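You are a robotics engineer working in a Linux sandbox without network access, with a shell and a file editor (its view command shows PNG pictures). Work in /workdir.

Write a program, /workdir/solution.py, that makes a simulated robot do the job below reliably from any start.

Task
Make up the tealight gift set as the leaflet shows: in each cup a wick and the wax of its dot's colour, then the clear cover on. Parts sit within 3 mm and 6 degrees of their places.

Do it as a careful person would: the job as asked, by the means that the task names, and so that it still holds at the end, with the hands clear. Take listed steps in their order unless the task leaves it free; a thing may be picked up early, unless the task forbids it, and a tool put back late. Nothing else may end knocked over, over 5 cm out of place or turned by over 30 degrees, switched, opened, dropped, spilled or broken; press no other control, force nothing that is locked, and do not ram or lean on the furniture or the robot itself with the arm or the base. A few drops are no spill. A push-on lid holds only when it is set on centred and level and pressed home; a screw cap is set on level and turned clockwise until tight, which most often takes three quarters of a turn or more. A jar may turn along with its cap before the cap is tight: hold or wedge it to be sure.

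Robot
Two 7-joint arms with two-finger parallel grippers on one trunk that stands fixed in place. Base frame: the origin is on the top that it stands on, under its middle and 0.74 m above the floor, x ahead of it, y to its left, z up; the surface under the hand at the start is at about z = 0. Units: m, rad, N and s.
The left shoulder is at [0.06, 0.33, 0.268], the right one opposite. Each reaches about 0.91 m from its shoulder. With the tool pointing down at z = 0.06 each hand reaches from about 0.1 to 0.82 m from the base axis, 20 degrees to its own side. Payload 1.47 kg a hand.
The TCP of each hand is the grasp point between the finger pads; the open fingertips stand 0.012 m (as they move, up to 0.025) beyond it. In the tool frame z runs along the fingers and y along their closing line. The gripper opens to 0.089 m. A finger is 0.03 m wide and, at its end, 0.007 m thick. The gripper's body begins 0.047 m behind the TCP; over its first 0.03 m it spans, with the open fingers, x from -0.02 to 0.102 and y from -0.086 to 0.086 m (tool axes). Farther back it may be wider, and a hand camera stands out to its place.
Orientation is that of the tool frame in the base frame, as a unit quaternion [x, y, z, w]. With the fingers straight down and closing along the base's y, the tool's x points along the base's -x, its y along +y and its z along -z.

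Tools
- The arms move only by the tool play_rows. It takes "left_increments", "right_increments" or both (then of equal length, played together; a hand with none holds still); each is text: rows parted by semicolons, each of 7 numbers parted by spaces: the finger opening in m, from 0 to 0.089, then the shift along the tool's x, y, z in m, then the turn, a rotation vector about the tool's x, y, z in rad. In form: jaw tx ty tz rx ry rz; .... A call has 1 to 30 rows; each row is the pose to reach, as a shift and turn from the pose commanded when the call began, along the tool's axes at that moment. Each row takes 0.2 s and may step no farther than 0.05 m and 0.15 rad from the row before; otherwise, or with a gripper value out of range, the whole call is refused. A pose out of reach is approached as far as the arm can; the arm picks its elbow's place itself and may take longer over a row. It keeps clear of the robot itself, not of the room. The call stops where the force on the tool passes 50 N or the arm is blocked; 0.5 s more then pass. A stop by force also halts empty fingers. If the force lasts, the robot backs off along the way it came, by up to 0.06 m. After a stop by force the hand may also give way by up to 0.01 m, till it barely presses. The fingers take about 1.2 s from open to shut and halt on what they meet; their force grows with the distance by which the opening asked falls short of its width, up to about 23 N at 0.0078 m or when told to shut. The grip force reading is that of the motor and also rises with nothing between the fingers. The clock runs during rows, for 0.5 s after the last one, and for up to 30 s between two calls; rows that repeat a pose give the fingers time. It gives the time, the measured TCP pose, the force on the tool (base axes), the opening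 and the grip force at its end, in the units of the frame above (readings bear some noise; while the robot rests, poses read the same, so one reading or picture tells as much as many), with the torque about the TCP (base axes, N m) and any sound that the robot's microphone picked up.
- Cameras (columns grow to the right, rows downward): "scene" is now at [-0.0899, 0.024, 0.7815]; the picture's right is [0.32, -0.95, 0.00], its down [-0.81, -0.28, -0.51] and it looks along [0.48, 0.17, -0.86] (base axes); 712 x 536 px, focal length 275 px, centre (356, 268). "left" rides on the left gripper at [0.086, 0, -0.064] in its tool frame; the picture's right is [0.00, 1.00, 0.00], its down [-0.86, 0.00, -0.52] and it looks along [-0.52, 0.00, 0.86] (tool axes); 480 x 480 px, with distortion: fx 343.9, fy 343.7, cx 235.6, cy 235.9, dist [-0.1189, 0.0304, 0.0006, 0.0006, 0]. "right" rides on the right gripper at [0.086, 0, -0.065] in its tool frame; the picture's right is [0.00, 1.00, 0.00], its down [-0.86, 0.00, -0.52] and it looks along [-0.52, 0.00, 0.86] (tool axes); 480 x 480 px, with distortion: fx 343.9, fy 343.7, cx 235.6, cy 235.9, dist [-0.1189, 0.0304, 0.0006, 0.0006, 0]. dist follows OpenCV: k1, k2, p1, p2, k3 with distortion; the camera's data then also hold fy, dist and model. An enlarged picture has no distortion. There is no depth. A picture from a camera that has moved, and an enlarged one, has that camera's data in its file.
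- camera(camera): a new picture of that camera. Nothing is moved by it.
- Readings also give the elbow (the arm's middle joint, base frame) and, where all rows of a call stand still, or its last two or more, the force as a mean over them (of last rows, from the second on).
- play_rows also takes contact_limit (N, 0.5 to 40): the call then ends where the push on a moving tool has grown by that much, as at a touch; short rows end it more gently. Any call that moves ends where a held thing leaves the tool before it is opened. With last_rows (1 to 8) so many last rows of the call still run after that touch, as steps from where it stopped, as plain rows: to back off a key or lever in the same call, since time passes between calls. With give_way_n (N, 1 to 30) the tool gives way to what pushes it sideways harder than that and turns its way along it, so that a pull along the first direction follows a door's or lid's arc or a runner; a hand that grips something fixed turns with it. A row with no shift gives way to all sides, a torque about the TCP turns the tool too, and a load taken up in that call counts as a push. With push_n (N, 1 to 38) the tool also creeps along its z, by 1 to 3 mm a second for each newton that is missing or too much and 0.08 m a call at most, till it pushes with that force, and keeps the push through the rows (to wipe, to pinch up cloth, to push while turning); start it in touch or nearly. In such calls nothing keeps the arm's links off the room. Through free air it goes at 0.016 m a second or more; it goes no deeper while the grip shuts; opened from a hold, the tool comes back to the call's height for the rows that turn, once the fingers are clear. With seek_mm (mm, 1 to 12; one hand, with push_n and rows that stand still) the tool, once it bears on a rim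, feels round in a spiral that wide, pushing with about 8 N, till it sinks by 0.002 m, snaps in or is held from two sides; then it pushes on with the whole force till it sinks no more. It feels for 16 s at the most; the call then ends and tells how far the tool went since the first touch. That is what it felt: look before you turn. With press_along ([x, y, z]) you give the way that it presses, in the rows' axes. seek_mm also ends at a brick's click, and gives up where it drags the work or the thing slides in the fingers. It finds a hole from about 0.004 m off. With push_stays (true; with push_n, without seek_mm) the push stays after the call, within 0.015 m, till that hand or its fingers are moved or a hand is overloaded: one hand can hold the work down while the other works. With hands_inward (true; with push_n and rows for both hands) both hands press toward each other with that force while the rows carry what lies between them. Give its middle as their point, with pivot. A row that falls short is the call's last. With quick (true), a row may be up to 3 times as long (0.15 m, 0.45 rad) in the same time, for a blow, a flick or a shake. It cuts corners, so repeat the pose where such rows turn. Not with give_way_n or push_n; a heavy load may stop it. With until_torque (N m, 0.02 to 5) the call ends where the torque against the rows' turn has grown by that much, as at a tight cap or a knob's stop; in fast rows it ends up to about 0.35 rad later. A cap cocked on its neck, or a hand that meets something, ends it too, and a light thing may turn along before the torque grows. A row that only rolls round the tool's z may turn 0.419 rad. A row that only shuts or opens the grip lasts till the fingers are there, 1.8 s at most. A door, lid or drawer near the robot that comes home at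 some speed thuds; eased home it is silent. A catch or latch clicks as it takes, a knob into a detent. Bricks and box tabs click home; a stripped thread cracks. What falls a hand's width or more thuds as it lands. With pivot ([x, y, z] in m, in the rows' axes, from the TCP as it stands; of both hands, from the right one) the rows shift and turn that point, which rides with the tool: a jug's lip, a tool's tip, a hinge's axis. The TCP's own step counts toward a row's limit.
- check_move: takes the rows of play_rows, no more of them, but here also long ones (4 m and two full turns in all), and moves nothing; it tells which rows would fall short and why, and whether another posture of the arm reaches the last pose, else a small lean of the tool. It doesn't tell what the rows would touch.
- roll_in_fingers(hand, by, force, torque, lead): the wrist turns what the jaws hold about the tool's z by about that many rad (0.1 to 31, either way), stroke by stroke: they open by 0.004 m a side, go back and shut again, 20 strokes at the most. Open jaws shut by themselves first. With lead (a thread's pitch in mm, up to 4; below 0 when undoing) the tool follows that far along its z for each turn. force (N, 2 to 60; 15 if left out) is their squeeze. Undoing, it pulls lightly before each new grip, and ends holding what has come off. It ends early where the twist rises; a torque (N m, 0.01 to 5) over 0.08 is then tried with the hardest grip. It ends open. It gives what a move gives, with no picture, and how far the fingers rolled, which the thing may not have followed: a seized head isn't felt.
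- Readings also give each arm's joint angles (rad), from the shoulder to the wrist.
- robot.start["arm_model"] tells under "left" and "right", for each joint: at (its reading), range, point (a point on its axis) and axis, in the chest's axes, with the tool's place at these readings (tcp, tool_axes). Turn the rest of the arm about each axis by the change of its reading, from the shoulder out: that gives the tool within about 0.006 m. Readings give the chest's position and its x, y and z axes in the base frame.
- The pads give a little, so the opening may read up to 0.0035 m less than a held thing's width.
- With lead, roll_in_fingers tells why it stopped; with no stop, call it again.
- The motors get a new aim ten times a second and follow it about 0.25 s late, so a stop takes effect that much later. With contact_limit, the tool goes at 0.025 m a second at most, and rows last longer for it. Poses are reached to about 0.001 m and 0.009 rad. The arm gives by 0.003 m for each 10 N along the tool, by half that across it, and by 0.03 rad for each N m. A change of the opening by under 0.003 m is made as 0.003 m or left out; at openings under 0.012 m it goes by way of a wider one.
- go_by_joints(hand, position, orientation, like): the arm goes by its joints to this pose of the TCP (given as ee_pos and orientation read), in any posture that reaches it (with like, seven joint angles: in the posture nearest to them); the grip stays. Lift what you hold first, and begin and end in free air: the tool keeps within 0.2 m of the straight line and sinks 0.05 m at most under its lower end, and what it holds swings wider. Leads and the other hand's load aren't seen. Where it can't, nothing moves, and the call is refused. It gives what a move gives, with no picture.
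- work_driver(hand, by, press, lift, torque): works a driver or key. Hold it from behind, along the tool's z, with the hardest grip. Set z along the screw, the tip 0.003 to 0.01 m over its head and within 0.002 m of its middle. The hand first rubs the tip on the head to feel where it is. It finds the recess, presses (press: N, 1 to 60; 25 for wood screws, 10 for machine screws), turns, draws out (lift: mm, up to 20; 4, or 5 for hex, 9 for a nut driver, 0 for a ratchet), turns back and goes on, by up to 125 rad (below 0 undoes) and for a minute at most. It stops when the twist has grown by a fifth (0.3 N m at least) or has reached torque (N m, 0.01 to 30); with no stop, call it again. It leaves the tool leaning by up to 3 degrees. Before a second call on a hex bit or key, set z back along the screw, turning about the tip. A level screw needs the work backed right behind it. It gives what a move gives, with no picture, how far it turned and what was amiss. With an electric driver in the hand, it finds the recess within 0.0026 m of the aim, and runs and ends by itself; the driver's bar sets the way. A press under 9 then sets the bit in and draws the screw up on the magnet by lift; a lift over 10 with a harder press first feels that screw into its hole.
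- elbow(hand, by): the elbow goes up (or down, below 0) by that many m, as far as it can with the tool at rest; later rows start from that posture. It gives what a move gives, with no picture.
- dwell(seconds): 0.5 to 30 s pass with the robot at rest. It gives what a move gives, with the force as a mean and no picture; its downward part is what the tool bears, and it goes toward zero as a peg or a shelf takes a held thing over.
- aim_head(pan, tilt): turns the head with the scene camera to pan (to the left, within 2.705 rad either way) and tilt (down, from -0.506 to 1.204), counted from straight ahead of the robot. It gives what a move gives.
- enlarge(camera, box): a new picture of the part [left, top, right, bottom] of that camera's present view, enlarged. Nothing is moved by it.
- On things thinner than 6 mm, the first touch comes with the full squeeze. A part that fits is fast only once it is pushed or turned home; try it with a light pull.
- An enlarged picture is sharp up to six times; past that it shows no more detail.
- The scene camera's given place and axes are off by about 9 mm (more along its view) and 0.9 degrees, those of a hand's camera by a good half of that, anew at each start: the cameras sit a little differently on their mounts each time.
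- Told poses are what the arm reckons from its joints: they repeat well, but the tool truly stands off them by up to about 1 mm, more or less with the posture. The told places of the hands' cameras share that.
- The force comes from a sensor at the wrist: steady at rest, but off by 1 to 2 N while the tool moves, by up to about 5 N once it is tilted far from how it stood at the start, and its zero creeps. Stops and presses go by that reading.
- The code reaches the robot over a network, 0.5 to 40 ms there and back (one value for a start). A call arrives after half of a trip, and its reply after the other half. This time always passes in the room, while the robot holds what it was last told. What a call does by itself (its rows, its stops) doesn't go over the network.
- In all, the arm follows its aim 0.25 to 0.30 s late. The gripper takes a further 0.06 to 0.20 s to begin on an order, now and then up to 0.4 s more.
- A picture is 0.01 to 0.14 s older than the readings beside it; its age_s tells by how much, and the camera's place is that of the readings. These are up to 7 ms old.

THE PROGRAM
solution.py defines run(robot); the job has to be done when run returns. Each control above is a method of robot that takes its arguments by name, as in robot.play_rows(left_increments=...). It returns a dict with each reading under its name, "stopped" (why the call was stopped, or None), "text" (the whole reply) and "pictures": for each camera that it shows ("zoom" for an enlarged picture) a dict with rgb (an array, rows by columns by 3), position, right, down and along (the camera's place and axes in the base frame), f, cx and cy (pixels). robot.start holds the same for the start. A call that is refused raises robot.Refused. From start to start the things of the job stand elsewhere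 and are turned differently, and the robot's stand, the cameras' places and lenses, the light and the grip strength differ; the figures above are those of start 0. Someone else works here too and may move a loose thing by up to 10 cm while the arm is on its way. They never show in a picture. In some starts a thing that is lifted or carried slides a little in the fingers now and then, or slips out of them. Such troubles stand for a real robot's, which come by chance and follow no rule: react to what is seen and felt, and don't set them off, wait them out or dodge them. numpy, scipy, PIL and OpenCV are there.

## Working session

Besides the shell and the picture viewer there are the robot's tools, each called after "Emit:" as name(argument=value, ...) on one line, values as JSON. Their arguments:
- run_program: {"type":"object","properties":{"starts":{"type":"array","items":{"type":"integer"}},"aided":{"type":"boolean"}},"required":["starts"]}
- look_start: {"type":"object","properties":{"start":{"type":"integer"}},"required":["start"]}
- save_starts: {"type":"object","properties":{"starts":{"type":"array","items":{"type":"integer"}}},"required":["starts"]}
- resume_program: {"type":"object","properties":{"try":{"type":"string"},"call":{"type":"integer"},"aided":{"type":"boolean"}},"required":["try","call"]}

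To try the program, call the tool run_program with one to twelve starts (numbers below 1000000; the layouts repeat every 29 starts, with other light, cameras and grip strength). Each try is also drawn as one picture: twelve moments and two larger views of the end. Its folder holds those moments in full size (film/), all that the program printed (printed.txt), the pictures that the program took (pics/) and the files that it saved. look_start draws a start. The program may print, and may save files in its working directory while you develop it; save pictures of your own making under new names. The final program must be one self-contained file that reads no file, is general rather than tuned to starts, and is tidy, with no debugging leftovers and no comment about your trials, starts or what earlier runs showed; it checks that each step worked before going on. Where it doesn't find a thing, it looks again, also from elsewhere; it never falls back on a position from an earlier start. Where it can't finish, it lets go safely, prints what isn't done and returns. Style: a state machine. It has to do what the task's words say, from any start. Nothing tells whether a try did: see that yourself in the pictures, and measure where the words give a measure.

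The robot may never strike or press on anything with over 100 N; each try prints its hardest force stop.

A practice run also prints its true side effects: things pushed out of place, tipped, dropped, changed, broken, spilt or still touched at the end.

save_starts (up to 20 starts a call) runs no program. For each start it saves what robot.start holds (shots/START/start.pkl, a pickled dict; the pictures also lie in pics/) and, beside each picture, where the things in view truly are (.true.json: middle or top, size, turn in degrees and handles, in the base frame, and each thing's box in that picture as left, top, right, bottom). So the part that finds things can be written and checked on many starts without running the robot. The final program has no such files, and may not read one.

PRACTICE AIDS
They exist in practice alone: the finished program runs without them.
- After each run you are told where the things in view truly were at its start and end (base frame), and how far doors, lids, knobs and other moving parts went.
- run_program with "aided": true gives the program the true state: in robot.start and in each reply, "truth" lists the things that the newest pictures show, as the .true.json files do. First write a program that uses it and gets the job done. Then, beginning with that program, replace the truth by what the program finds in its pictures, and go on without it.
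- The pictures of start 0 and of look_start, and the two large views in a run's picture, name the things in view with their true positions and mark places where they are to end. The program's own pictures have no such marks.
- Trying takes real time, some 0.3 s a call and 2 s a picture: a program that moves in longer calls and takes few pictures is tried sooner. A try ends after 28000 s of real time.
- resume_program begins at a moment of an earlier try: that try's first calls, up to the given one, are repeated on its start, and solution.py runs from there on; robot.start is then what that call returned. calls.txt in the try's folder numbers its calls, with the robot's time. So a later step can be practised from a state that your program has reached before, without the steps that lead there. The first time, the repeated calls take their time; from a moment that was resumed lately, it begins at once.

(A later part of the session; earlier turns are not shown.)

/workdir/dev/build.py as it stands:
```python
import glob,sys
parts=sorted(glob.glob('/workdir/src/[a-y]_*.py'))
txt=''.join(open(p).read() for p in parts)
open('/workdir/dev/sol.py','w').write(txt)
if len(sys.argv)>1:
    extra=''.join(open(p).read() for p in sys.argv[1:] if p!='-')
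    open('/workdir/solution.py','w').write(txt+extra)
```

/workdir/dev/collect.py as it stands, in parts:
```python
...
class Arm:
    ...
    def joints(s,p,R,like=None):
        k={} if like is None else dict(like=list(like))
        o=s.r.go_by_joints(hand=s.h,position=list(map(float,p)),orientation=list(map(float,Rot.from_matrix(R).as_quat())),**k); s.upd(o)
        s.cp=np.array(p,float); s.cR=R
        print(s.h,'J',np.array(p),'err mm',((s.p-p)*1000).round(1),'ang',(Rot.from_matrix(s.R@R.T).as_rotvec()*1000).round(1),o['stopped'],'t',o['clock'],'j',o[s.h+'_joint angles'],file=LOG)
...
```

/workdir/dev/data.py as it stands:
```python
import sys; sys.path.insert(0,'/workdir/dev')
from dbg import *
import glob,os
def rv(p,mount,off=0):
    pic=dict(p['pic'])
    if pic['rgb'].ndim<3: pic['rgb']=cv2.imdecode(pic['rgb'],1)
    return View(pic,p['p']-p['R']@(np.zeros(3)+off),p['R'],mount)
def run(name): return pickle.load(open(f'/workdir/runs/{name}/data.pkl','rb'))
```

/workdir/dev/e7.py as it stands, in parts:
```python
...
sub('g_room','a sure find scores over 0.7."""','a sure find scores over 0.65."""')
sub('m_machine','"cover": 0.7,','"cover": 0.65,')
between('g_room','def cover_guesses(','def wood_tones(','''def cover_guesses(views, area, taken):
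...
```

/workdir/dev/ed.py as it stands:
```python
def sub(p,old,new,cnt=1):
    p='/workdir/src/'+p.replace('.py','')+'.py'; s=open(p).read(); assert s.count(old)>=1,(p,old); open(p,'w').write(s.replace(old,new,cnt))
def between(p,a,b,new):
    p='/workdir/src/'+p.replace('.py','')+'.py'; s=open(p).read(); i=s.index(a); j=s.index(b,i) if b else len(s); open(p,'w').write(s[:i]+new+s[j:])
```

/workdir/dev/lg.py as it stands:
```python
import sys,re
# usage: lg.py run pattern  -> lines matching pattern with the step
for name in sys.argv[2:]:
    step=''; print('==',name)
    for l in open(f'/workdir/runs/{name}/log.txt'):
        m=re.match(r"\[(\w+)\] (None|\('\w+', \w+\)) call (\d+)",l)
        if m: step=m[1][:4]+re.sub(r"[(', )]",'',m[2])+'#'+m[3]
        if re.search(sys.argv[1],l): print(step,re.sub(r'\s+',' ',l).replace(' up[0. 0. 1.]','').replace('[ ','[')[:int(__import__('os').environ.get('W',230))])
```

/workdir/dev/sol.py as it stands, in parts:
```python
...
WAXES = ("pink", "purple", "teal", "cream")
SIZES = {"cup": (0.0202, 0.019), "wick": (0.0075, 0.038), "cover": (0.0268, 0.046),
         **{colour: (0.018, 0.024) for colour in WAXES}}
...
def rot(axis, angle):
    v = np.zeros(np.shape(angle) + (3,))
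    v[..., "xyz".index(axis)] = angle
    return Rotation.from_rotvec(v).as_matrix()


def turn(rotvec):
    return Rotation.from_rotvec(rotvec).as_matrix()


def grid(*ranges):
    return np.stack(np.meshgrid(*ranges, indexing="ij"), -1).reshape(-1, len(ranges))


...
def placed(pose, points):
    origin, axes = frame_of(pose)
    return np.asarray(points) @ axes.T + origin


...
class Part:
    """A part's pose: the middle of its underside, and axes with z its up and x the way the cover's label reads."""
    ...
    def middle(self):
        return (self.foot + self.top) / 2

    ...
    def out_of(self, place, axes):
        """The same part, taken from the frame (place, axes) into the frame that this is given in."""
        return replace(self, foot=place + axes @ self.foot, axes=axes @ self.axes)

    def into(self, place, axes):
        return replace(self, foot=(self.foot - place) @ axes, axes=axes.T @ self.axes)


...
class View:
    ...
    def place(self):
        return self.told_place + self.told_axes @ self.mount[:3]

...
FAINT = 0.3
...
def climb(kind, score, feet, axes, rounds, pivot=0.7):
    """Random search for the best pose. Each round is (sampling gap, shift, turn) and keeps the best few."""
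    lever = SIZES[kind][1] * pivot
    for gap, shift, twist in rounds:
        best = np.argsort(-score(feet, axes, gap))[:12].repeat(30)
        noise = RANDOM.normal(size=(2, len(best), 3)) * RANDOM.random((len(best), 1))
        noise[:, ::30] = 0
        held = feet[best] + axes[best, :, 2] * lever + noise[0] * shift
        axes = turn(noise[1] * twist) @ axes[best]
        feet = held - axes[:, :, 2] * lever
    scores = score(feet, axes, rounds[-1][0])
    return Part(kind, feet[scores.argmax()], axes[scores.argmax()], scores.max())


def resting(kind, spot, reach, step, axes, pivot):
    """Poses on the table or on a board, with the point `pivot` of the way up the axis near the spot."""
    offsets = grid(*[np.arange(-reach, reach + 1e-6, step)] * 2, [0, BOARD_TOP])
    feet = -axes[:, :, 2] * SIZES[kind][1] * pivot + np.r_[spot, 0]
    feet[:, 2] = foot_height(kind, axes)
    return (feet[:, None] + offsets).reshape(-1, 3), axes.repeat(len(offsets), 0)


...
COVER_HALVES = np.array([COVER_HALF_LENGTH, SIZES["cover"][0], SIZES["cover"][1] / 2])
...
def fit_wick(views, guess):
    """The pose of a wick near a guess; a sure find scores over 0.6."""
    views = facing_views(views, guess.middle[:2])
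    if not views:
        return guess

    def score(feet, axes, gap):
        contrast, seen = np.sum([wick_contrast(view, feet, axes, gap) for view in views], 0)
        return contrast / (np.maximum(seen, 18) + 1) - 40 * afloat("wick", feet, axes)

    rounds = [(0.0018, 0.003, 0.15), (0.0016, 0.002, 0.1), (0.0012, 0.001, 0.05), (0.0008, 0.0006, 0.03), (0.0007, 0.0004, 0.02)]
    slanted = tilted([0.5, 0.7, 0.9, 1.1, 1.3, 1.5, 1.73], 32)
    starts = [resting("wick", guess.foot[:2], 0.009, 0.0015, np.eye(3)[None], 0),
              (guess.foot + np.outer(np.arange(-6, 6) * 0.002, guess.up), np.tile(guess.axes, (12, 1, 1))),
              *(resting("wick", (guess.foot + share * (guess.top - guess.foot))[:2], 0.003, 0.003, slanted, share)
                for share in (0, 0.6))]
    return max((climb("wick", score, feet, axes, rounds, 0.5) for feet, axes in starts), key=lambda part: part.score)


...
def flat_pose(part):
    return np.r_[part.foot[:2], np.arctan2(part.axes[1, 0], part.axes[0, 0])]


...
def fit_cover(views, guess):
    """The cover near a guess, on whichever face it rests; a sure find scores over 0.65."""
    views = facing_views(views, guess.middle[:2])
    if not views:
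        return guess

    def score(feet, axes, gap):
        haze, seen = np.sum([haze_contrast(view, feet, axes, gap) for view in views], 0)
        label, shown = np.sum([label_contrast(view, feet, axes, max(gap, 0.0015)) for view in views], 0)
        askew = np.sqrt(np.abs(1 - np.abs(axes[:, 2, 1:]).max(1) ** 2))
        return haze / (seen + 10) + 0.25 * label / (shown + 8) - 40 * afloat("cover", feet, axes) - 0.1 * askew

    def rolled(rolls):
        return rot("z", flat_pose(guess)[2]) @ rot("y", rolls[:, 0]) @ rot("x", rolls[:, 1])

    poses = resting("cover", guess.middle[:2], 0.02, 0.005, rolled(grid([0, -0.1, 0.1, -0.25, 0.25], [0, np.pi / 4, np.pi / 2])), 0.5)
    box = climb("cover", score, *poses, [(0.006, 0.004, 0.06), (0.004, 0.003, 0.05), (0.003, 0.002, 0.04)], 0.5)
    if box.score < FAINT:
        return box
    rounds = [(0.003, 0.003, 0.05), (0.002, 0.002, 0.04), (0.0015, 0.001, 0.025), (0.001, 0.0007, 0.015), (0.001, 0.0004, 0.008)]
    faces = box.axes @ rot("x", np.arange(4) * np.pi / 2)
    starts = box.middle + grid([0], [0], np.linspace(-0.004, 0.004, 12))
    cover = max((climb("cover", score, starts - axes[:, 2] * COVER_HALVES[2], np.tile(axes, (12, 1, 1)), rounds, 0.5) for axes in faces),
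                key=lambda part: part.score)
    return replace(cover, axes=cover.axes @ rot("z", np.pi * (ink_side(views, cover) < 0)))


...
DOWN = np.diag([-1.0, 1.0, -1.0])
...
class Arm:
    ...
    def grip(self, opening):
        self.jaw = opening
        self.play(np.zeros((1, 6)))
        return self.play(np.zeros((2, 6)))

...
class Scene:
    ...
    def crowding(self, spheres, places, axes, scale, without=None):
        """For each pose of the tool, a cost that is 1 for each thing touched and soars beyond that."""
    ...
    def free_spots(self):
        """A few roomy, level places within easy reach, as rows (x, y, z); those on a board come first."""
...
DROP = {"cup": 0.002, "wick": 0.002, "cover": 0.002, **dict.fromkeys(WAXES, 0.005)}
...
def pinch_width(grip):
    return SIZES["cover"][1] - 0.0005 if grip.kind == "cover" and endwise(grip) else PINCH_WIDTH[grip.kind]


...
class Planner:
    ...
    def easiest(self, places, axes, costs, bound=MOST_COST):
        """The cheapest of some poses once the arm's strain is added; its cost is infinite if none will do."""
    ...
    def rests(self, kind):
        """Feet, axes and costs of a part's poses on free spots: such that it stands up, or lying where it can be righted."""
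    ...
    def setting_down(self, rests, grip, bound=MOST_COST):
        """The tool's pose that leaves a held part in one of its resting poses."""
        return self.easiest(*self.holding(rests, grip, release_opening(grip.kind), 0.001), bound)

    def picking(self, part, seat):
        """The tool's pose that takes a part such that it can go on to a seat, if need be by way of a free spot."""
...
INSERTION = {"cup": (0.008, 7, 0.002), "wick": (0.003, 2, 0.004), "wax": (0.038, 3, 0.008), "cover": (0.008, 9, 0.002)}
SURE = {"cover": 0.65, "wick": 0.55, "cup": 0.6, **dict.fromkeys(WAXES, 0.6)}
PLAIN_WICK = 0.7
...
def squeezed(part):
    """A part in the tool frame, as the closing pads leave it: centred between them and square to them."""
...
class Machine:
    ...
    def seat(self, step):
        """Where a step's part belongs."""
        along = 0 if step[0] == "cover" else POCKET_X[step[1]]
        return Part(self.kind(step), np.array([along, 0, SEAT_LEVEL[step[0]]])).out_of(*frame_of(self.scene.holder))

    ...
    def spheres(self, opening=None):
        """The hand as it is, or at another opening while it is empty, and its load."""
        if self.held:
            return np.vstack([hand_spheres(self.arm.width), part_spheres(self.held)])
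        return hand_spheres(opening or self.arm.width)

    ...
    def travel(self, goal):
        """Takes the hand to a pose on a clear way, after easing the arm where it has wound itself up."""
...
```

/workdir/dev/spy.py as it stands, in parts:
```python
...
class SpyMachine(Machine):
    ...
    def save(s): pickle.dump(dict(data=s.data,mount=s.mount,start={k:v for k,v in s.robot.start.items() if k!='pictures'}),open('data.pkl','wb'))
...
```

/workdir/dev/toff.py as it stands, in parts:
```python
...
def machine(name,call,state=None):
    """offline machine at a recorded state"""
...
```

```bash
cd /workdir/dev; cat > e8.py <<'E'
from ed import *
sub('d_parts','axes = turn(noise[1] * twist) @ axes[best]','axes = axes[best] @ turn(noise[1] * twist)')
between('g_room','    def rolled(rolls):','    return replace(cover, axes=cover.axes @','''    def search(feet, axes, sizes):
        return climb("cover", score, feet, axes, [(max(size, 0.001), size * 0.7, size * np.array([60, 15, 10])) for size in sizes], 0.5)

    def rolled(box, rolls):
        axes = (box.axes @ rot("x", np.array(rolls))).repeat(27, 0)
        return np.tile(box.middle + grid(*[[0, -0.003, 0.003]] * 3), (len(rolls), 1)) - axes[:, :, 2] * COVER_HALVES[2], axes

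    level = rot("z", flat_pose(guess)[2]) @ rot("y", np.array([0, -0.2, 0.2]))
    box = search(*resting("cover", guess.middle[:2], 0.02, 0.005, level, 0.5), (0.007, 0.005))
    if box.score < 0.7 * FAINT:
        return box
    box = search(*rolled(box, np.arange(12) * np.pi / 12), (0.004, 0.003, 0.002, 0.0015))
    faces = [search(*rolled(box, [quarter * np.pi / 2]), (0.002, 0.0015, 0.001, 0.0005)) for quarter in range(4)]
    cover = max(faces, key=lambda part: part.score)
''')
E
python3 e8.py; python3 build.py; python3 tcov.py '019_*,018_start230' last4
```

```text
230 1070 t93 <err[ 0.1 -0.4 -0.9] up[ 0.78 0.62 -0.04] pitch0.05 dyaw1 s0.85> far[0.41, 0.4] 26s
230 1123 t93 <err[ 0.2 -0.3 -2.9] up[ 0.78 0.62 -0.02] pitch-0.04 dyaw-180 s0.95> far[0.53, 0.47] 21s
230 1173 t93 <err[ 0.4 -0.3 -2. ] up[ 0.78 0.62 -0.02] pitch0.05 dyaw1 s0.87> far[0.45, 0.42] 17s
230 1220 t93 <err[ 0.4 0.1 -1.9] up[ 0.78 0.62 -0.03] pitch0.04 dyaw0 s1.04> far[0.41, 0.38] 12s
203 405 t162 <err[0.8 0.4 1.5] up[-0.04 -0.29 -0.95] pitch-0.02 dyaw-0 s0.73> far[0.32, 0.16] 14s
203 452 t162 <err[0.1 0.8 1.5] up[-0.01 -0.31 -0.95] pitch0.01 dyaw0 s0.83> far[0.2, 0.19] 10s
203 510 t162 <err[0.3 0.5 1.4] up[-0.03 -0.3 -0.95] pitch-0.01 dyaw-0 s0.80> far[0.26, 0.18] 12s
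203 584 t162 <err[-0.2 0.5 1.2] up[-0.01 -0.3 -0.95] pitch0.01 dyaw0 s0.77> far[0.33, 0.29] 14s
205 487 t179 <err[0.4 0.6 0.7] up[-0.01 0.01 -1. ] pitch0.01 dyaw-180 s1.00> far[0.4, 0.35] 13s
205 537 t179 <err[0.1 0.3 0.4] up[-0.01 0.01 -1. ] pitch-0.01 dyaw0 s0.98> far[0.35, 0.32] 11s
205 599 t179 <err[0. 0.6 1. ] up[-0.02 0.02 -1. ] pitch-0.01 dyaw-0 s1.02> far[0.39, 0.37] 17s
205 658 t179 <err[-0.2 -0.  0.9] up[ 0.02 0.  -1. ] pitch-0.02 dyaw-180 s0.96> far[0.39, 0.32] 11s
213 378 t163 <err[ 0.1 0.1 -0.3] up[ 0.12 0.23 -0.96] pitch0.00 dyaw180 s0.96> far[0.46, 0.43] 10s
213 440 t163 <far [0.17 0.28 0.05] s0.37> far[0.37, 0.35] 18s
213 501 t163 <err[-0.4 0.2 -0.3] up[ 0.13 0.23 -0.96] pitch-0.00 dyaw180 s0.96> far[0.35, 0.32] 16s
213 554 t163 <err[-1.2 0.3 4.9] up[ 0.18 0.21 -0.96] pitch0.05 dyaw-1 s0.79> far[0.47, 0.41] 12s
230 405 t90 <err[-1.1 0.3 1. ] up[-0.29 -0.96 0.01] pitch0.01 dyaw0 s0.72> far[0.31, 0.17] 11s
230 435 t90 <err[-0.5 0.8 1.5] up[-0.29 -0.96 -0.03] pitch-0.01 dyaw-0 s0.69> far[0.43, 0.39] 17s
230 482 t90 <err[-0.2 0.6 1.5] up[-0.3 -0.95 0. ] pitch0.02 dyaw-0 s0.60> far[0.37, 0.31] 13s
230 534 t90 <err[-0.9 -0.6 0.3] up[-0.28 -0.96 0.02] pitch-0.00 dyaw1 s0.83> far[0.35, 0.2] 13s
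```

```bash
cd /workdir/dev; cat > e9.py <<'E'
from ed import *
sub('g_room','a sure find scores over 0.65."""','a sure find scores over 0.6."""')
sub('m_machine','SURE = {"cover": 0.65, "wick": 0.55, "cup": 0.6, **dict.fromkeys(WAXES, 0.6)}','SURE = {**dict.fromkeys(SIZES, 0.6), "wick": 0.55}')
E
python3 e9.py; cat > drop.py <<'E'

CAP=4500
class DropMachine(SpyMachine):
    drops=0
    def insert(s):
        if s.drops>=2 or s.step[0]!='cover': return super().insert()
        if not s.drops: s.rng=np.random.default_rng(int(abs(s.scene.holder[0])*1e6))
        s.drops+=1
        for _ in range(200):
            spots=s.scene.free_spots(); onh=s.rng.random()<0.4
            spot=placed(s.scene.holder,s.rng.normal(size=3)*[0.03,0.02,0]) if onh else spots[s.rng.integers(len(spots))]
            z,roll=s.rng.uniform(0.125,0.2),s.rng.choice([0,0,0.3,0.8,1.0])*s.rng.choice([-1,1])*(not onh)
            axes=(rot('z',s.scene.holder[2]+s.rng.integers(2)*np.pi+s.rng.normal()*0.4 if onh else s.rng.uniform(0,6.28))@rot('x',roll)@DOWN)[None]; places=np.r_[spot[:2],z][None]
            pose=s.planner.easiest(places,axes,s.scene.crowding(s.spheres(),places,axes,0.01),3)
            if pose.joints is not None: break
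        s.travel(pose); s.arm.grip(0.089); s.held=None; s.setbacks.clear(); s.relays.clear(); s.planner.shunned.clear()
        print('   DROP',places[0].round(2),roll,onh,file=s.log); s.robot.dwell(seconds=1)
        return s.survey
def run(robot):
    m=DropMachine(robot)
    try: m.run()
    except KeyboardInterrupt: print('CAP')
    finally: m.save()
    print('drops',m.drops,'calls',m.robot.n,'real',round(time.time()-m.t0))
E
python3 build.py; cat > t9.py <<'E'
from toff import *
for name,call,c,yaw,rolls in (('018_start213',733,[0.228,0.061,0.036],167,(90,-90,180,163)),('018_start230',940,[0.346,0.108,0.027],-52,(90,-90,180))):
    m,d=machine(name,call,'survey')
    for r in rolls:
        ax=rot('z',np.radians(yaw))@rot('x',np.radians(r)); part=Part('cover',c-ax[:,2]*0.023,ax); m.scene.loose=[part]
        t=time.time(); pose=m.planner.picking(part,m.seat(m.step))
        if pose.joints is None: print(name,r,'no pick'); continue
        m.scene.loose=[]; held=squeezed(part.into(pose.place,pose.axes)); sd=m.planner.setting_down(m.planner.rests('cover'),held)
        print(name,r,'pick',pose.place.round(3),pose.axes[:,2].round(2),round(pose.cost,2),'w',pinch_width(held),'| down',sd.place.round(3),sd.axes[:,2].round(2),round(sd.cost,2),sd.joints.round(1),'tilt',round(np.degrees(held.out_of(sd.place,sd.axes).tilt)),round(time.time()-t))
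E
python3 t9.py
```

```text
018_start213 90 pick [0.228 0.061 0.065] [ 0.  0. -1.] 0.05 w 0.0455 | down [0.307 0.474 0.058] [-0.43  0.74 -0.52] 1.58 [ 0.2  0.2 -0.1  2.5 -0.8  1.2  1.2] tilt 32 1
018_start213 -90 pick [0.228 0.061 0.065] [-0. -0. -1.] 0.05 w 0.0455 | down [0.307 0.474 0.058] [-0.43  0.74 -0.52] 1.63 [ 0.   0.2  0.   2.5 -0.9  1.3 -1.9] tilt 32 1
018_start213 180 pick [0.225 0.062 0.071] [ 0.15 -0.03 -0.99] 0.09 w 0.053 | down [0.309 0.439 0.057] [-0.32  0.86 -0.4 ] 4.32 [ 0.3  0.3 -0.   2.5 -0.9  1.3  1.4] tilt 114 1
018_start213 163 pick [0.226 0.051 0.069] [ 0.07  0.28 -0.96] 0.14 w 0.053 | down [ 0.279 -0.003  0.057] [ 0.46  0.79 -0.41] 4.52 [ 1.4  0.7 -0.   1.8 -0.6  1.6  1.2] tilt 114 1
018_start230 90 pick [0.346 0.108 0.056] [-0. -0. -1.] 0.07 w 0.0455 | down [0.35  0.509 0.058] [-0.43  0.74 -0.52] 1.65 [-0.1  0.3  0.   2.4 -0.9  1.3 -1.9] tilt 32 1
018_start230 -90 pick [0.346 0.108 0.056] [-0.  0. -1.] 0.07 w 0.0455 | down [0.35  0.509 0.058] [-0.43  0.74 -0.52] 1.53 [ 0.1  0.3 -0.1  2.4 -0.9  1.2  1.2] tilt 32 1
018_start230 180 pick [0.346 0.108 0.062] [-0. -0. -1.] 0.06 w 0.053 | down [0.353 0.445 0.057] [-0.46  0.79 -0.41] 4.33 [ 0.2  0.4  0.   2.3 -0.8  1.4  1.3] tilt 114 1
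```

```bash
cd /workdir; python3 dev/build.py dev/spy.py dev/drop.py
```

```text
(no output)
```

Emit:
run_program(starts=[244,247,248,249,251,254,255,257,258], aided=true)

```text
start 244: the program ran to its end; ended at 2039 s after 1244 calls; force stops 0; side effects: none; picture: runs/020_start244/film.png
truly, at the start (base frame, m): tealight holder middle [0.344, 0.185, 0.012], turned 131.0 degrees; deep metal cup middle [0.241, 0.371, 0.019], turned 73.0 degrees; pressed wax blank middle [0.335, -0.047, 0.021], turned 96.0 degrees; deep metal cup middle [0.309, 0.466, 0.019], turned -19.0 degrees; pressed wax blank middle [0.25, -0.125, 0.021], turned 90.0 degrees; deep metal cup middle [0.336, 0.38, 0.019], turned -33.0 degrees; pressed wax blank middle [0.307, 0.043, 0.018], turned -75.0 degrees; deep metal cup middle [0.428, 0.442, 0.019], turned 46.0 degrees; pressed wax blank middle [0.217, 0.001, 0.021], turned 19.0 degrees; clear cover middle [0.401, -0.085, 0.032], turned -90.0 degrees; gift set leaflet middle [0.61, 0.177, 0.133], turned -89.0 degrees; wax board middle [0.325, -0.085, 0.005], turned -90.0 degrees; cup board middle [0.325, 0.445, 0.005], turned -90.0 degrees; folded teal t-shirt middle [0.379, -0.379, 0.029], turned -89.0 degrees; folded teal t-shirt middle [0.396, -0.374, 0.009], turned -91.0 degrees
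truly, at the end (base frame, m): tealight holder middle [0.344, 0.185, 0.012], turned 131.0 degrees; deep metal cup middle [0.357, 0.163, 0.026], turned 15.0 degrees; waxed wick middle [0.391, 0.125, 0.038], turned 69.0 degrees; pressed wax blank middle [0.391, 0.125, 0.031], turned -150.0 degrees; deep metal cup middle [0.29, 0.24, 0.025], turned -49.0 degrees; waxed wick middle [0.323, 0.198, 0.038], turned 126.0 degrees; pressed wax blank middle [0.357, 0.162, 0.031], turned 135.0 degrees; deep metal cup middle [0.323, 0.2, 0.025], turned -110.0 degrees; waxed wick middle [0.29, 0.241, 0.038], turned -131.0 degrees; pressed wax blank middle [0.323, 0.199, 0.03], turned -48.0 degrees; deep metal cup middle [0.391, 0.124, 0.026], turned -29.0 degrees; waxed wick middle [0.357, 0.163, 0.038], turned -129.0 degrees; pressed wax blank middle [0.29, 0.24, 0.031], turned -59.0 degrees; clear cover middle [0.375, 0.23, 0.057], turned -175.0 degrees; cup board middle [0.325, 0.445, 0.005], turned -90.0 degrees; gift set leaflet middle [0.61, 0.177, 0.133], turned -89.0 degrees
the wick at the pink dot: the move was cut short
the cover: the part has been moved
the cover: the move was cut short
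the cover: no such part is in sight
the cover: the holder is not in sight
the cover: the holder is not in sight
the cover: the part is not where it was
the cover: the holder is not in sight
the cover: no such part is in sight
the cover: the holder is not in sight
the cover: the part is not where it was
Not done: the cover.
drops 2 calls 1244 real 2958

start 247: the program ran to its end; ended at 2051 s after 1122 calls; force stops 0; side effects: none; picture: runs/020_start247/film.png
truly, at the start (base frame, m): tealight holder middle [0.338, 0.289, 0.012], turned 164.0 degrees; deep metal cup middle [0.387, 0.4, 0.01], turned 19.0 degrees; waxed wick middle [0.376, 0.662, 0.028], turned 103.0 degrees; pressed wax blank middle [0.34, -0.029, 0.021], turned 19.0 degrees; deep metal cup middle [0.223, 0.569, 0.019], turned 159.0 degrees; waxed wick middle [0.338, 0.65, 0.028], turned -8.0 degrees; pressed wax blank middle [0.278, -0.015, 0.021], turned 63.0 degrees; deep metal cup middle [0.423, 0.501, 0.019], turned 5.0 degrees; waxed wick middle [0.222, 0.662, 0.028], turned -179.0 degrees; pressed wax blank middle [0.238, 0.09, 0.021], turned -36.0 degrees; deep metal cup middle [0.363, 0.563, 0.019], turned 91.0 degrees; waxed wick middle [0.421, 0.637, 0.028], turned 38.0 degrees; pressed wax blank middle [0.345, 0.158, 0.016], turned 8.0 degrees; clear cover middle [0.412, 0.02, 0.032], turned -90.0 degrees; wax board middle [0.336, 0.021, 0.005], turned -90.0 degrees; teal t-shirt middle [0.323, 0.834, 0.05], its own corners (two of the hem, then the upper outer ends) [[0.422, 0.791, 0.006], [0.39, 0.81, 0.005], [0.42, 0.874, 0.035], [0.42, 0.859, 0.008]], the middle of its top edge [0.264, 0.856, 0.082], 12% lying open
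truly, at the end (base frame, m): tealight holder middle [0.338, 0.289, 0.012], turned 164.0 degrees; deep metal cup middle [0.411, 0.263, 0.026], turned 3.0 degrees; waxed wick middle [0.361, 0.278, 0.038], turned 61.0 degrees; pressed wax blank middle [0.411, 0.263, 0.031], turned 46.0 degrees; deep metal cup middle [0.361, 0.278, 0.026], turned 116.0 degrees; waxed wick middle [0.264, 0.307, 0.038], turned 50.0 degrees; pressed wax blank middle [0.361, 0.278, 0.031], turned 98.0 degrees; deep metal cup middle [0.312, 0.292, 0.026], turned -71.0 degrees; waxed wick middle [0.411, 0.262, 0.038], turned 109.0 degrees; pressed wax blank middle [0.312, 0.292, 0.031], turned -6.0 degrees; deep metal cup middle [0.263, 0.306, 0.026], turned 52.0 degrees; waxed wick middle [0.312, 0.291, 0.038], turned -2.0 degrees; pressed wax blank middle [0.263, 0.306, 0.031], turned 119.0 degrees; clear cover middle [0.327, 0.406, 0.023], turned 174.0 degrees; gift set leaflet middle [0.608, 0.354, 0.133], turned -88.0 degrees; cup board middle [0.323, 0.56, 0.005], turned -90.0 degrees
the cover: the part has been moved
the cover: no such part is in sight
the cover: the part has been moved
the cover: no such part is in sight
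the cover: no such part is in sight
the cover: the part has been moved
the cover: no such part is in sight
the cover: no such part is in sight
the cover: no such part is in sight
Not done: the cover.
drops 1 calls 1122 real 3123

start 248: the program ran to its end; ended at 1492 s after 880 calls; force stops 0; side effects: none; picture: runs/020_start248/film.png
truly, at the start (base frame, m): tealight holder middle [0.329, 0.188, 0.012], turned 23.0 degrees; deep metal cup middle [0.232, 0.356, 0.019], turned -113.0 degrees; waxed wick middle [0.542, 0.526, 0.019], turned -159.0 degrees; pressed wax blank middle [0.304, -0.01, 0.021], turned 114.0 degrees; deep metal cup middle [0.267, 0.475, 0.019], turned -170.0 degrees; pressed wax blank middle [0.245, -0.107, 0.021], turned 24.0 degrees; deep metal cup middle [0.369, 0.31, 0.01], turned 159.0 degrees; pressed wax blank middle [0.32, -0.125, 0.021], turned 90.0 degrees; deep metal cup middle [0.299, 0.387, 0.019], turned -22.0 degrees; pressed wax blank middle [0.242, 0.019, 0.021], turned -165.0 degrees; clear cover middle [0.404, -0.04, 0.032], turned -87.0 degrees; gift set leaflet middle [0.585, 0.171, 0.133], turned -93.0 degrees; wax board middle [0.325, -0.085, 0.005], turned -90.0 degrees; folded teal t-shirt middle [0.379, -0.379, 0.029], turned -89.0 degrees; folded teal t-shirt middle [0.396, -0.374, 0.009], turned -91.0 degrees; cup board middle [0.325, 0.445, 0.005], turned -90.0 degrees
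truly, at the end (base frame, m): tealight holder middle [0.329, 0.188, 0.012], turned 23.0 degrees; deep metal cup middle [0.351, 0.202, 0.026], turned -113.0 degrees; waxed wick middle [0.351, 0.202, 0.038], turned 83.0 degrees; pressed wax blank middle [0.257, 0.162, 0.031], turned -81.0 degrees; deep metal cup middle [0.304, 0.182, 0.026], turned 176.0 degrees; waxed wick middle [0.258, 0.162, 0.038], turned -154.0 degrees; pressed wax blank middle [0.304, 0.182, 0.031], turned 69.0 degrees; deep metal cup middle [0.397, 0.223, 0.026], turned 114.0 degrees; pressed wax blank middle [0.352, 0.201, 0.031], turned 107.0 degrees; deep metal cup middle [0.257, 0.163, 0.026], turned -66.0 degrees; waxed wick middle [0.397, 0.222, 0.038], turned -3.0 degrees; pressed wax blank middle [0.397, 0.223, 0.031], turned 60.0 degrees; clear cover middle [0.326, 0.193, 0.039], turned 23.0 degrees; cup board middle [0.325, 0.445, 0.005], turned -90.0 degrees; gift set leaflet middle [0.585, 0.171, 0.133], turned -93.0 degrees
the cover: no such part is in sight
the cover: the holder is not in sight
The gift set is made up.
drops 2 calls 880 real 2203

start 249: the program ran to its end; ended at 1918 s after 1112 calls; force stops 0; side effects: none; picture: runs/020_start249/film.png
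truly, at the start (base frame, m): tealight holder middle [0.276, 0.21, 0.012], turned -37.0 degrees; deep metal cup middle [0.434, 0.434, 0.019], turned 5.0 degrees; pressed wax blank middle [0.321, -0.006, 0.021], turned 174.0 degrees; deep metal cup middle [0.257, 0.446, 0.019], turned -122.0 degrees; waxed wick middle [0.436, 0.332, 0.019], turned 115.0 degrees; pressed wax blank middle [0.249, -0.114, 0.021], turned 87.0 degrees; deep metal cup middle [0.356, 0.389, 0.019], turned 63.0 degrees; pressed wax blank middle [0.245, 0.045, 0.021], turned -142.0 degrees; deep metal cup middle [0.373, 0.454, 0.019], turned 90.0 degrees; pressed wax blank middle [0.262, -0.046, 0.021], turned 90.0 degrees; clear cover middle [0.425, -0.122, 0.032], turned -15.0 degrees; gift set leaflet middle [0.577, 0.158, 0.133], turned -91.0 degrees; wax board middle [0.326, -0.078, 0.005], turned -93.0 degrees; cup board middle [0.333, 0.451, 0.005], turned -90.0 degrees; folded teal t-shirt middle [0.379, -0.379, 0.029], turned -89.0 degrees; folded teal t-shirt middle [0.396, -0.374, 0.009], turned -91.0 degrees
truly, at the end (base frame, m): tealight holder middle [0.276, 0.21, 0.012], turned -37.0 degrees; deep metal cup middle [0.34, 0.167, 0.026], turned 3.0 degrees; waxed wick middle [0.339, 0.166, 0.038], turned 122.0 degrees; pressed wax blank middle [0.218, 0.261, 0.031], turned 79.0 degrees; deep metal cup middle [0.3, 0.199, 0.026], turned -166.0 degrees; pressed wax blank middle [0.259, 0.23, 0.031], turned 127.0 degrees; deep metal cup middle [0.259, 0.23, 0.026], turned -57.0 degrees; pressed wax blank middle [0.3, 0.199, 0.031], turned -121.0 degrees; deep metal cup middle [0.218, 0.261, 0.026], turned -74.0 degrees; pressed wax blank middle [0.34, 0.166, 0.031], turned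 163.0 degrees; clear cover middle [0.453, -0.03, 0.03], turned -88.0 degrees; cup board middle [0.333, 0.451, 0.005], turned -90.0 degrees; gift set leaflet middle [0.577, 0.158, 0.133], turned -91.0 degrees
the cover: there is no room to take the part
the cover: the part is not where it was
the cover: there is no room to take the part
the cover: there is no room to take the part
the cover: there is no room to take the part
the cover: there is no room to take the part
the cover: there is no room to take the part
the cover: there is no room to take the part
the cover: there is no room to take the part
Not done: the cover.
drops 2 calls 1112 real 2939

start 251: the program ran to its end; ended at 2199 s after 1351 calls; force stops 0; side effects: none; picture: runs/020_start251/film.png
truly, at the start (base frame, m): tealight holder middle [0.302, 0.269, 0.012], turned 165.0 degrees; deep metal cup middle [0.259, 0.409, 0.019], turned 145.0 degrees; waxed wick middle [0.295, 0.602, 0.028], turned -8.0 degrees; pressed wax blank middle [0.319, 0.045, 0.021], turned -91.0 degrees; deep metal cup middle [0.309, 0.476, 0.019], turned -1.0 degrees; waxed wick middle [0.209, 0.59, 0.028], turned 95.0 degrees; pressed wax blank middle [0.297, -0.058, 0.021], turned -71.0 degrees; deep metal cup middle [0.411, 0.389, 0.017], turned -34.0 degrees; waxed wick middle [0.347, 0.603, 0.028], turned -47.0 degrees; pressed wax blank middle [0.346, 0.118, 0.012], turned 27.0 degrees; deep metal cup middle [0.394, 0.5, 0.019], turned -11.0 degrees; waxed wick middle [0.316, 0.563, 0.028], turned -175.0 degrees; pressed wax blank middle [0.259, 0.106, 0.017], turned -18.0 degrees; clear cover middle [0.397, -0.03, 0.032], turned -90.0 degrees; teal t-shirt middle [0.323, 0.784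, 0.05], its own corners (two of the hem, then the upper outer ends) [[0.423, 0.741, 0.006], [0.39, 0.759, 0.005], [0.42, 0.824, 0.035], [0.42, 0.809, 0.008]], the middle of its top edge [0.265, 0.806, 0.082], 12% lying open; washing basket middle [0.32, 0.79, 0.043], turned -90.0 degrees
truly, at the end (base frame, m): tealight holder middle [0.302, 0.269, 0.012], turned 165.0 degrees; deep metal cup middle [0.325, 0.258, 0.026], turned 115.0 degrees; waxed wick middle [0.376, 0.242, 0.038], turned -63.0 degrees; pressed wax blank middle [0.375, 0.243, 0.031], turned -61.0 degrees; deep metal cup middle [0.226, 0.284, 0.026], turned -46.0 degrees; pressed wax blank middle [0.324, 0.258, 0.031], turned -56.0 degrees; deep metal cup middle [0.375, 0.243, 0.026], turned 31.0 degrees; waxed wick middle [0.325, 0.258, 0.038], turned -86.0 degrees; pressed wax blank middle [0.275, 0.272, 0.031], turned -88.0 degrees; deep metal cup middle [0.275, 0.271, 0.026], turned -73.0 degrees; waxed wick middle [0.227, 0.284, 0.038], turned -113.0 degrees; pressed wax blank middle [0.227, 0.284, 0.031], turned 29.0 degrees; clear cover middle [0.301, 0.264, 0.039], turned -16.0 degrees; gift set leaflet middle [0.586, 0.306, 0.133], turned -94.0 degrees; cup board middle [0.319, 0.497, 0.005], turned -85.0 degrees
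the wick at the purple dot: the move was cut short
the wick at the pink dot: the fingers met something
the wick at the pink dot: the fingers met something
the wick at the pink dot: the fingers met something
the wick at the pink dot: the fingers met something
the wick at the pink dot: the fingers met something
the wick at the pink dot: the fingers met something
The gift set is made up.
drops 2 calls 1351 real 3367

start 254: the program ran to its end; ended at 1382 s after 834 calls; force stops 0; side effects: none; picture: runs/020_start254/film.png
truly, at the start (base frame, m): tealight holder middle [0.208, 0.141, 0.012], turned 179.0 degrees; deep metal cup middle [0.243, 0.28, 0.017], turned 166.0 degrees; pressed wax blank middle [0.347, 0.02, 0.012], turned 66.0 degrees; deep metal cup middle [0.167, 0.403, 0.019], turned -13.0 degrees; pressed wax blank middle [0.172, -0.003, 0.017], turned 49.0 degrees; deep metal cup middle [0.335, 0.272, 0.015], turned -101.0 degrees; pressed wax blank middle [0.268, -0.098, 0.021], turned -30.0 degrees; deep metal cup middle [0.374, 0.386, 0.019], turned 37.0 degrees; waxed wick middle [0.394, 0.31, 0.019], turned -128.0 degrees; pressed wax blank middle [0.278, 0.004, 0.012], turned -173.0 degrees; clear cover middle [0.351, -0.135, 0.032], turned -90.0 degrees; gift set leaflet middle [0.546, 0.134, 0.133], turned -93.0 degrees; folded teal t-shirt middle [0.329, -0.429, 0.029], turned -89.0 degrees; folded teal t-shirt middle [0.346, -0.424, 0.009], turned -91.0 degrees; cup board middle [0.275, 0.395, 0.005], turned -90.0 degrees; wax board middle [0.275, -0.135, 0.005], turned -90.0 degrees
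truly, at the end (base frame, m): tealight holder middle [0.208, 0.14, 0.012], turned 179.0 degrees; deep metal cup middle [0.285, 0.132, 0.026], turned 72.0 degrees; pressed wax blank middle [0.285, 0.133, 0.031], turned 22.0 degrees; deep metal cup middle [0.183, 0.136, 0.026], turned -28.0 degrees; waxed wick middle [0.133, 0.136, 0.038], turned -6.0 degrees; pressed wax blank middle [0.234, 0.134, 0.031], turned 105.0 degrees; deep metal cup middle [0.233, 0.134, 0.026], turned -106.0 degrees; pressed wax blank middle [0.183, 0.135, 0.031], turned 59.0 degrees; deep metal cup middle [0.132, 0.137, 0.026], turned 22.0 degrees; waxed wick middle [0.284, 0.132, 0.038], turned -141.0 degrees; pressed wax blank middle [0.133, 0.136, 0.031], turned -39.0 degrees; clear cover middle [0.207, 0.134, 0.039], turned 179.0 degrees; cup board middle [0.275, 0.395, 0.005], turned -90.0 degrees; gift set leaflet middle [0.546, 0.134, 0.133], turned -93.0 degrees
the cup at the cream dot: the part has been moved
The gift set is made up.
drops 2 calls 834 real 1979

start 255: the program ran to its end; ended at 2325 s after 1306 calls; force stops 0; side effects: none; picture: runs/020_start255/film.png
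truly, at the start (base frame, m): tealight holder middle [0.265, 0.143, 0.012], turned -86.0 degrees; deep metal cup middle [0.288, 0.338, 0.019], turned -166.0 degrees; pressed wax blank middle [0.333, -0.086, 0.021], turned -32.0 degrees; deep metal cup middle [0.35, 0.403, 0.019], turned -75.0 degrees; pressed wax blank middle [0.251, -0.14, 0.021], turned 59.0 degrees; deep metal cup middle [0.429, 0.392, 0.019], turned 17.0 degrees; pressed wax blank middle [0.32, -0.175, 0.021], turned 90.0 degrees; deep metal cup middle [0.377, 0.297, 0.019], turned 3.0 degrees; pressed wax blank middle [0.27, -0.022, 0.021], turned -132.0 degrees; clear cover middle [0.401, -0.135, 0.032], turned -90.0 degrees; gift set leaflet middle [0.594, 0.126, 0.133], turned -84.0 degrees; wax board middle [0.325, -0.135, 0.005], turned -90.0 degrees; folded teal t-shirt middle [0.379, -0.429, 0.029], turned -89.0 degrees; folded teal t-shirt middle [0.396, -0.424, 0.009], turned -91.0 degrees; cup board middle [0.326, 0.4, 0.005], turned -83.0 degrees
truly, at the end (base frame, m): tealight holder middle [0.265, 0.143, 0.012], turned -86.0 degrees; deep metal cup middle [0.265, 0.219, 0.026], turned 149.0 degrees; waxed wick middle [0.275, 0.069, 0.038], turned 98.0 degrees; pressed wax blank middle [0.265, 0.219, 0.031], turned -107.0 degrees; deep metal cup middle [0.269, 0.169, 0.026], turned -150.0 degrees; pressed wax blank middle [0.269, 0.168, 0.031], turned 104.0 degrees; deep metal cup middle [0.272, 0.118, 0.026], turned -13.0 degrees; waxed wick middle [0.265, 0.218, 0.038], turned 126.0 degrees; pressed wax blank middle [0.272, 0.118, 0.031], turned 75.0 degrees; deep metal cup middle [0.276, 0.068, 0.026], turned -100.0 degrees; pressed wax blank middle [0.275, 0.068, 0.031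], turned -115.0 degrees; clear cover middle [0.337, 0.515, 0.036], turned -1.0 degrees; cup board middle [0.326, 0.4, 0.005], turned -83.0 degrees; gift set leaflet middle [0.594, 0.126, 0.133], turned -84.0 degrees
the cover: the part has been moved
the cover: the part has been moved
the cover: the part has been moved
the cover: there is no room to take the part
the cover: there is no room to take the part
the cover: there is no room to take the part
the cover: there is no room to take the part
the cover: there is no room to take the part
the cover: no such part is in sight
the cover: there is no room to take the part
the cover: no such part is in sight
the cover: there is no room to take the part
Not done: the cover.
drops 2 calls 1306 real 3260

start 257: the program ran to its end; ended at 1213 s after 770 calls; force stops 0; side effects: none; picture: runs/020_start257/film.png
truly, at the start (base frame, m): tealight holder middle [0.233, 0.089, 0.012], turned -99.0 degrees; deep metal cup middle [0.375, 0.212, 0.01], turned -13.0 degrees; pressed wax blank middle [0.25, -0.084, 0.021], turned 170.0 degrees; deep metal cup middle [0.227, 0.273, 0.019], turned 171.0 degrees; pressed wax blank middle [0.269, -0.139, 0.021], turned 9.0 degrees; deep metal cup middle [0.22, 0.339, 0.019], turned 145.0 degrees; pressed wax blank middle [0.16, -0.072, 0.019], turned 93.0 degrees; deep metal cup middle [0.346, 0.293, 0.019], turned 47.0 degrees; pressed wax blank middle [0.27, -0.225, 0.021], turned -125.0 degrees; clear cover middle [0.351, -0.185, 0.032], turned -90.0 degrees; gift set leaflet middle [0.556, 0.106, 0.133], turned -86.0 degrees; folded teal t-shirt middle [0.329, -0.479, 0.029], turned -89.0 degrees; folded teal t-shirt middle [0.346, -0.474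, 0.009], turned -91.0 degrees; wax board middle [0.275, -0.185, 0.005], turned -90.0 degrees; cup board middle [0.275, 0.345, 0.005], turned -90.0 degrees
truly, at the end (base frame, m): tealight holder middle [0.233, 0.089, 0.012], turned -99.0 degrees; deep metal cup middle [0.242, 0.113, 0.026], turned -43.0 degrees; waxed wick middle [0.241, 0.113, 0.038], turned -18.0 degrees; pressed wax blank middle [0.251, 0.163, 0.031], turned 171.0 degrees; deep metal cup middle [0.251, 0.163, 0.026], turned 142.0 degrees; waxed wick middle [0.251, 0.163, 0.038], turned -140.0 degrees; pressed wax blank middle [0.241, 0.113, 0.031], turned 38.0 degrees; deep metal cup middle [0.233, 0.062, 0.026], turned 54.0 degrees; waxed wick middle [0.226, 0.013, 0.038], turned 159.0 degrees; pressed wax blank middle [0.233, 0.063, 0.031], turned -176.0 degrees; deep metal cup middle [0.225, 0.013, 0.026], turned -12.0 degrees; waxed wick middle [0.233, 0.062, 0.038], turned -119.0 degrees; pressed wax blank middle [0.226, 0.013, 0.031], turned -109.0 degrees; clear cover middle [0.238, 0.087, 0.039], turned -99.0 degrees; cup board middle [0.275, 0.345, 0.005], turned -90.0 degrees; gift set leaflet middle [0.556, 0.106, 0.133], turned -86.0 degrees
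The gift set is made up.
drops 2 calls 770 real 1652

start 258: the program ran to its end; ended at 2233 s after 1301 calls; force stops 0; side effects: none; picture: runs/020_start258/film.png
truly, at the start (base frame, m): tealight holder middle [0.278, 0.145, 0.012], turned -165.0 degrees; deep metal cup middle [0.255, 0.282, 0.019], turned -41.0 degrees; pressed wax blank middle [0.384, -0.211, 0.021], turned 80.0 degrees; deep metal cup middle [0.288, 0.361, 0.019], turned 87.0 degrees; pressed wax blank middle [0.261, -0.137, 0.021], turned 70.0 degrees; deep metal cup middle [0.326, 0.285, 0.019], turned -24.0 degrees; pressed wax blank middle [0.328, -0.218, 0.021], turned 87.0 degrees; deep metal cup middle [0.406, 0.401, 0.019], turned 173.0 degrees; pressed wax blank middle [0.24, -0.075, 0.021], turned -36.0 degrees; clear cover middle [0.407, -0.062, 0.032], turned -91.0 degrees; gift set leaflet middle [0.582, 0.016, 0.133], turned -87.0 degrees; wax board middle [0.335, -0.178, 0.005], turned -93.0 degrees; cup board middle [0.338, 0.356, 0.005], turned -93.0 degrees; folded teal t-shirt middle [0.379, -0.479, 0.029], turned -89.0 degrees; folded teal t-shirt middle [0.396, -0.474, 0.009], turned -91.0 degrees
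truly, at the end (base frame, m): tealight holder middle [0.278, 0.145, 0.012], turned -165.0 degrees; deep metal cup middle [0.352, 0.16, 0.026], turned 168.0 degrees; waxed wick middle [0.206, 0.121, 0.038], turned 6.0 degrees; pressed wax blank middle [0.352, 0.159, 0.031], turned 50.0 degrees; deep metal cup middle [0.205, 0.121, 0.026], turned 28.0 degrees; waxed wick middle [0.303, 0.146, 0.038], turned 40.0 degrees; pressed wax blank middle [0.261, -0.137, 0.021], turned 69.0 degrees; deep metal cup middle [0.304, 0.146, 0.026], turned -39.0 degrees; pressed wax blank middle [0.255, 0.133, 0.031], turned -157.0 degrees; deep metal cup middle [0.255, 0.133, 0.026], turned 143.0 degrees; waxed wick middle [0.352, 0.16, 0.038], turned -124.0 degrees; pressed wax blank middle [0.206, 0.121, 0.031], turned 84.0 degrees; clear cover middle [0.257, 0.436, 0.032], turned 7.0 degrees; cup board middle [0.338, 0.356, 0.005], turned -93.0 degrees; teal t-shirt middle [0.323, 0.635, 0.049], its own corners (two of the hem, then the upper outer ends) [[0.423, 0.592, 0.006], [0.39, 0.61, 0.005], [0.42, 0.677, 0.035], [0.42, 0.66, 0.008]], the middle of its top edge [0.263, 0.657, 0.081], 12% lying open
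the wick at the cream dot: the move was cut short
the wax at the purple dot: the move was cut short
the wax at the purple dot: the fingers missed the part
the cover: the part has been moved
the cover: the part has been moved
the cover: the move was cut short
the cover: there is no room to take the part
the cover: there is no room to take the part
the cover: there is no room to take the part
the cover: there is no room to take the part
the cover: there is no room to take the part
the cover: there is no room to take the part
Not done: the cover.
drops 2 calls 1301 real 3136
```

```bash
cd /workdir/dev; W=250 python3 lg.py 'examined..\(.wax|SETBACK|stop:|close look|located|loose|held <(p|t|cr)|inserted' 020_start258 | sed -n '/wax/,$p' | grep -v "wick[0-9]#" | head -50
```

```text
locawax3#472  located <teal [240.8 -75.4 21. ] t0 s0.98 err[0.8 -0.4 0. ] t0> 
carrwax3#489  held <teal [0.3 0. 28.5] up[-0. 0. -1.] t180 s0.98> <teal [-0.4 -0. 28.2] up[-0. 0. -1.] t180 s1.00> world <teal [205.5 120.6 91. ] t0 s0.98 err[0.5 -0.4 -0. ] t0><teal [204.7 120.4 91.3] up[0.01 0. 1. ] t0 s1.00 err[-0.3 -0.6 0.3] t0> 
insewax3#493  inserted [0.0006 0.0003 0.0009] [0.0003 -0.0008 0. ] 
locawax2#512  located <purple [328.7 -218.1 21. ] t0 s0.98 err[0.7 -0.1 0. ] t0> 
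carrwax2#529  #530 play_rows stop: stopped in row 10 (left hand): the held thing left the tool; the commanded pose is now the measured one [] p [0.3032, 0.0651, 0.1496] F [-0.2, 0.1, -0.6] w 0.0308 
carrwax2#529  !! SETBACK the move was cut short w 0.0308 
takewax2#595  loose 3 missing [] [] 
locawax2#595  located <purple [330. 9.4 12. ] t0 s1.00 err[0. -0.6 0. ] t0> 
graswax2#601  !! SETBACK the fingers missed the part w 0.0304 
takewax2#677  loose 3 missing [] [] 
locawax2#677  located <purple [275.3 -22.8 12. ] t0 s0.95 err[0.3 0.2 0. ] t0> 
carrwax2#694  held <purple [0.3 0. 29.3] up[0.01 0. -1. ] t180 s0.95> <purple [-0. 0. 29.] up[0.01 -0. -1. ] t180 s1.00> world <purple [255.1 134.2 91.6] up[0. -0. 1.] t0 s0.95 err[1.1 0.2 -0.4] t0><purple [254.7 134.1 91.9] t0 s1.00 err[0.7 0.1 -0.1] t0> 
insewax2#698  inserted [0.0004 -0.0005 -0.0002] [-0.0001 0.0008 0. ] 
locawax0#717  located <pink [384.4 -211.9 21. ] t0 s1.00 err[0.4 -0.9 0. ] t0> 
carrwax0#734  held <pink [0.1 0. 29.7] up[0. 0. -1.] t180 s1.00> <pink [0.1 0. 29.1] up[0. -0. -1.] t180 s0.97> world <pink [354. 158.9 92.2] up[0. -0. 1.] t0 s1.00 err[-0. -0.1 0.2] t0><pink [353.9 158.9 92.8] up[0.01 -0. 1. ] t0 s0.97 err[-0.1 -0.1 0.8] t0> 
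insewax0#738  inserted [0.0002 -0.0002 -0.0003] [0. 0.0002 0. ] 
locacoverNone#757  located <cover [408. -62.9 33.2] up[-0. 0.01 1. ] t1 s0.95 err[1. -0.9 1.2] t0> 
takecoverNone#820  loose 1 missing [] ['<cover [341.3 -121.4 42.7] up[0.08 0.48 0.87] t29 s0.86 err[0.3 -0.4 0.7] t28>'] 
locacoverNone#820  located <cover [341.5 -121.5 43. ] up[0.07 0.46 0.88] t28 s0.90 err[0.5 -0.5 1. ] t28> 
takecoverNone#883  loose 1 missing [] ['<cover [374.9 230.2 36.8] up[-0. -0.17 -0.99] t170 s0.92 err[-0.1 0.2 0.8] t171>'] 
locacoverNone#883  located <cover [375.4 232. 37.9] up[-0.01 -0.18 -0.98] t170 s0.80 err[0.4 2. 1.9] t171> 
grascoverNone#889  !! SETBACK the part has been moved w 0.0648 
takecoverNone#931  loose 1 missing [] ['<cover [375.6 230.7 36.7] up[0. -0.17 -0.99] t170 s0.91 err[0.6 0.7 0.7] t171>'] 
locacoverNone#931  located <cover [375.5 229.2 37.6] up[-0.02 -0.12 -0.99] t173 s0.71 err[0.5 -0.8 1.6] t171> 
grascoverNone#937  !! SETBACK the part has been moved w 0.0648 
takecoverNone#980  loose 1 missing [] ['<cover [375.8 230.6 38. ] up[0.03 -0.15 -0.99] t171 s0.92 err[0.8 0.6 2. ] t171>'] 
locacoverNone#980  located <cover [375.8 230.3 35.9] up[0. -0.14 -0.99] t172 s0.83 err[0.8 0.3 -0.1] t171> 
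locacoverNone#1004  located <cover [349. 319.8 36.5] up[0.49 0.87 -0.01] t90 s0.82 err[1. -0.2 0.5] t90> 
set_coverNone#1025  #1026 play_rows stop: stopped in row 17 (left hand): the held thing left the tool; the commanded pose is now the measured one [] p [0.349, 0.3161, 0.1664] F [-0.2, 0.3, -0.7] w 0.0395 
set_coverNone#1025  !! SETBACK the move was cut short w 0.0395 
takecoverNone#1068  loose 1 missing [] [] 
locacoverNone#1068  located <cover [257.5 437.3 32.3] up[-0. 0. 1.] t0 s0.74 err[0.5 1.3 0.3] t0> 
grascoverNone#1074  !! SETBACK there is no room to take the part w 0.0887 
takecoverNone#1114  loose 1 missing [] [] 
locacoverNone#1114  located <cover [258.1 436.8 32.5] up[-0. -0.01 1. ] t1 s0.86 err[1.1 0.8 0.5] t0> 
grascoverNone#1120  !! SETBACK there is no room to take the part w 0.0887 
takecoverNone#1156  loose 1 missing [] [] 
locacoverNone#1156  located <cover [257.5 436.8 33.1] up[-0.01 -0.01 1. ] t1 s0.80 err[0.5 0.8 1.1] t0> 
grascoverNone#1163  !! SETBACK there is no room to take the part w 0.0887 
takecoverNone#1200  loose 1 missing [] [] 
locacoverNone#1200  located <cover [257.7 437.2 33.2] up[-0.01 0.03 1. ] t2 s0.87 err[0.7 1.2 1.2] t0> 
grascoverNone#1207  !! SETBACK there is no room to take the part w 0.0887 
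takecoverNone#1246  loose 1 missing [] [] 
locacoverNone#1246  located <cover [257.9 436.6 33.6] up[-0.01 -0.01 1. ] t1 s0.80 err[0.9 0.6 1.6] t0> 
grascoverNone#1252  !! SETBACK there is no room to take the part w 0.0887 
takecoverNone#1292  loose 1 missing [] [] 
locacoverNone#1292  located <cover [257.4 436.8 32.5] up[-0. -0. 1.] t0 s0.87 err[0.4 0.8 0.5] t0> 
grascoverNone#1298  !! SETBACK there is no room to take the part w 0.0887 
```

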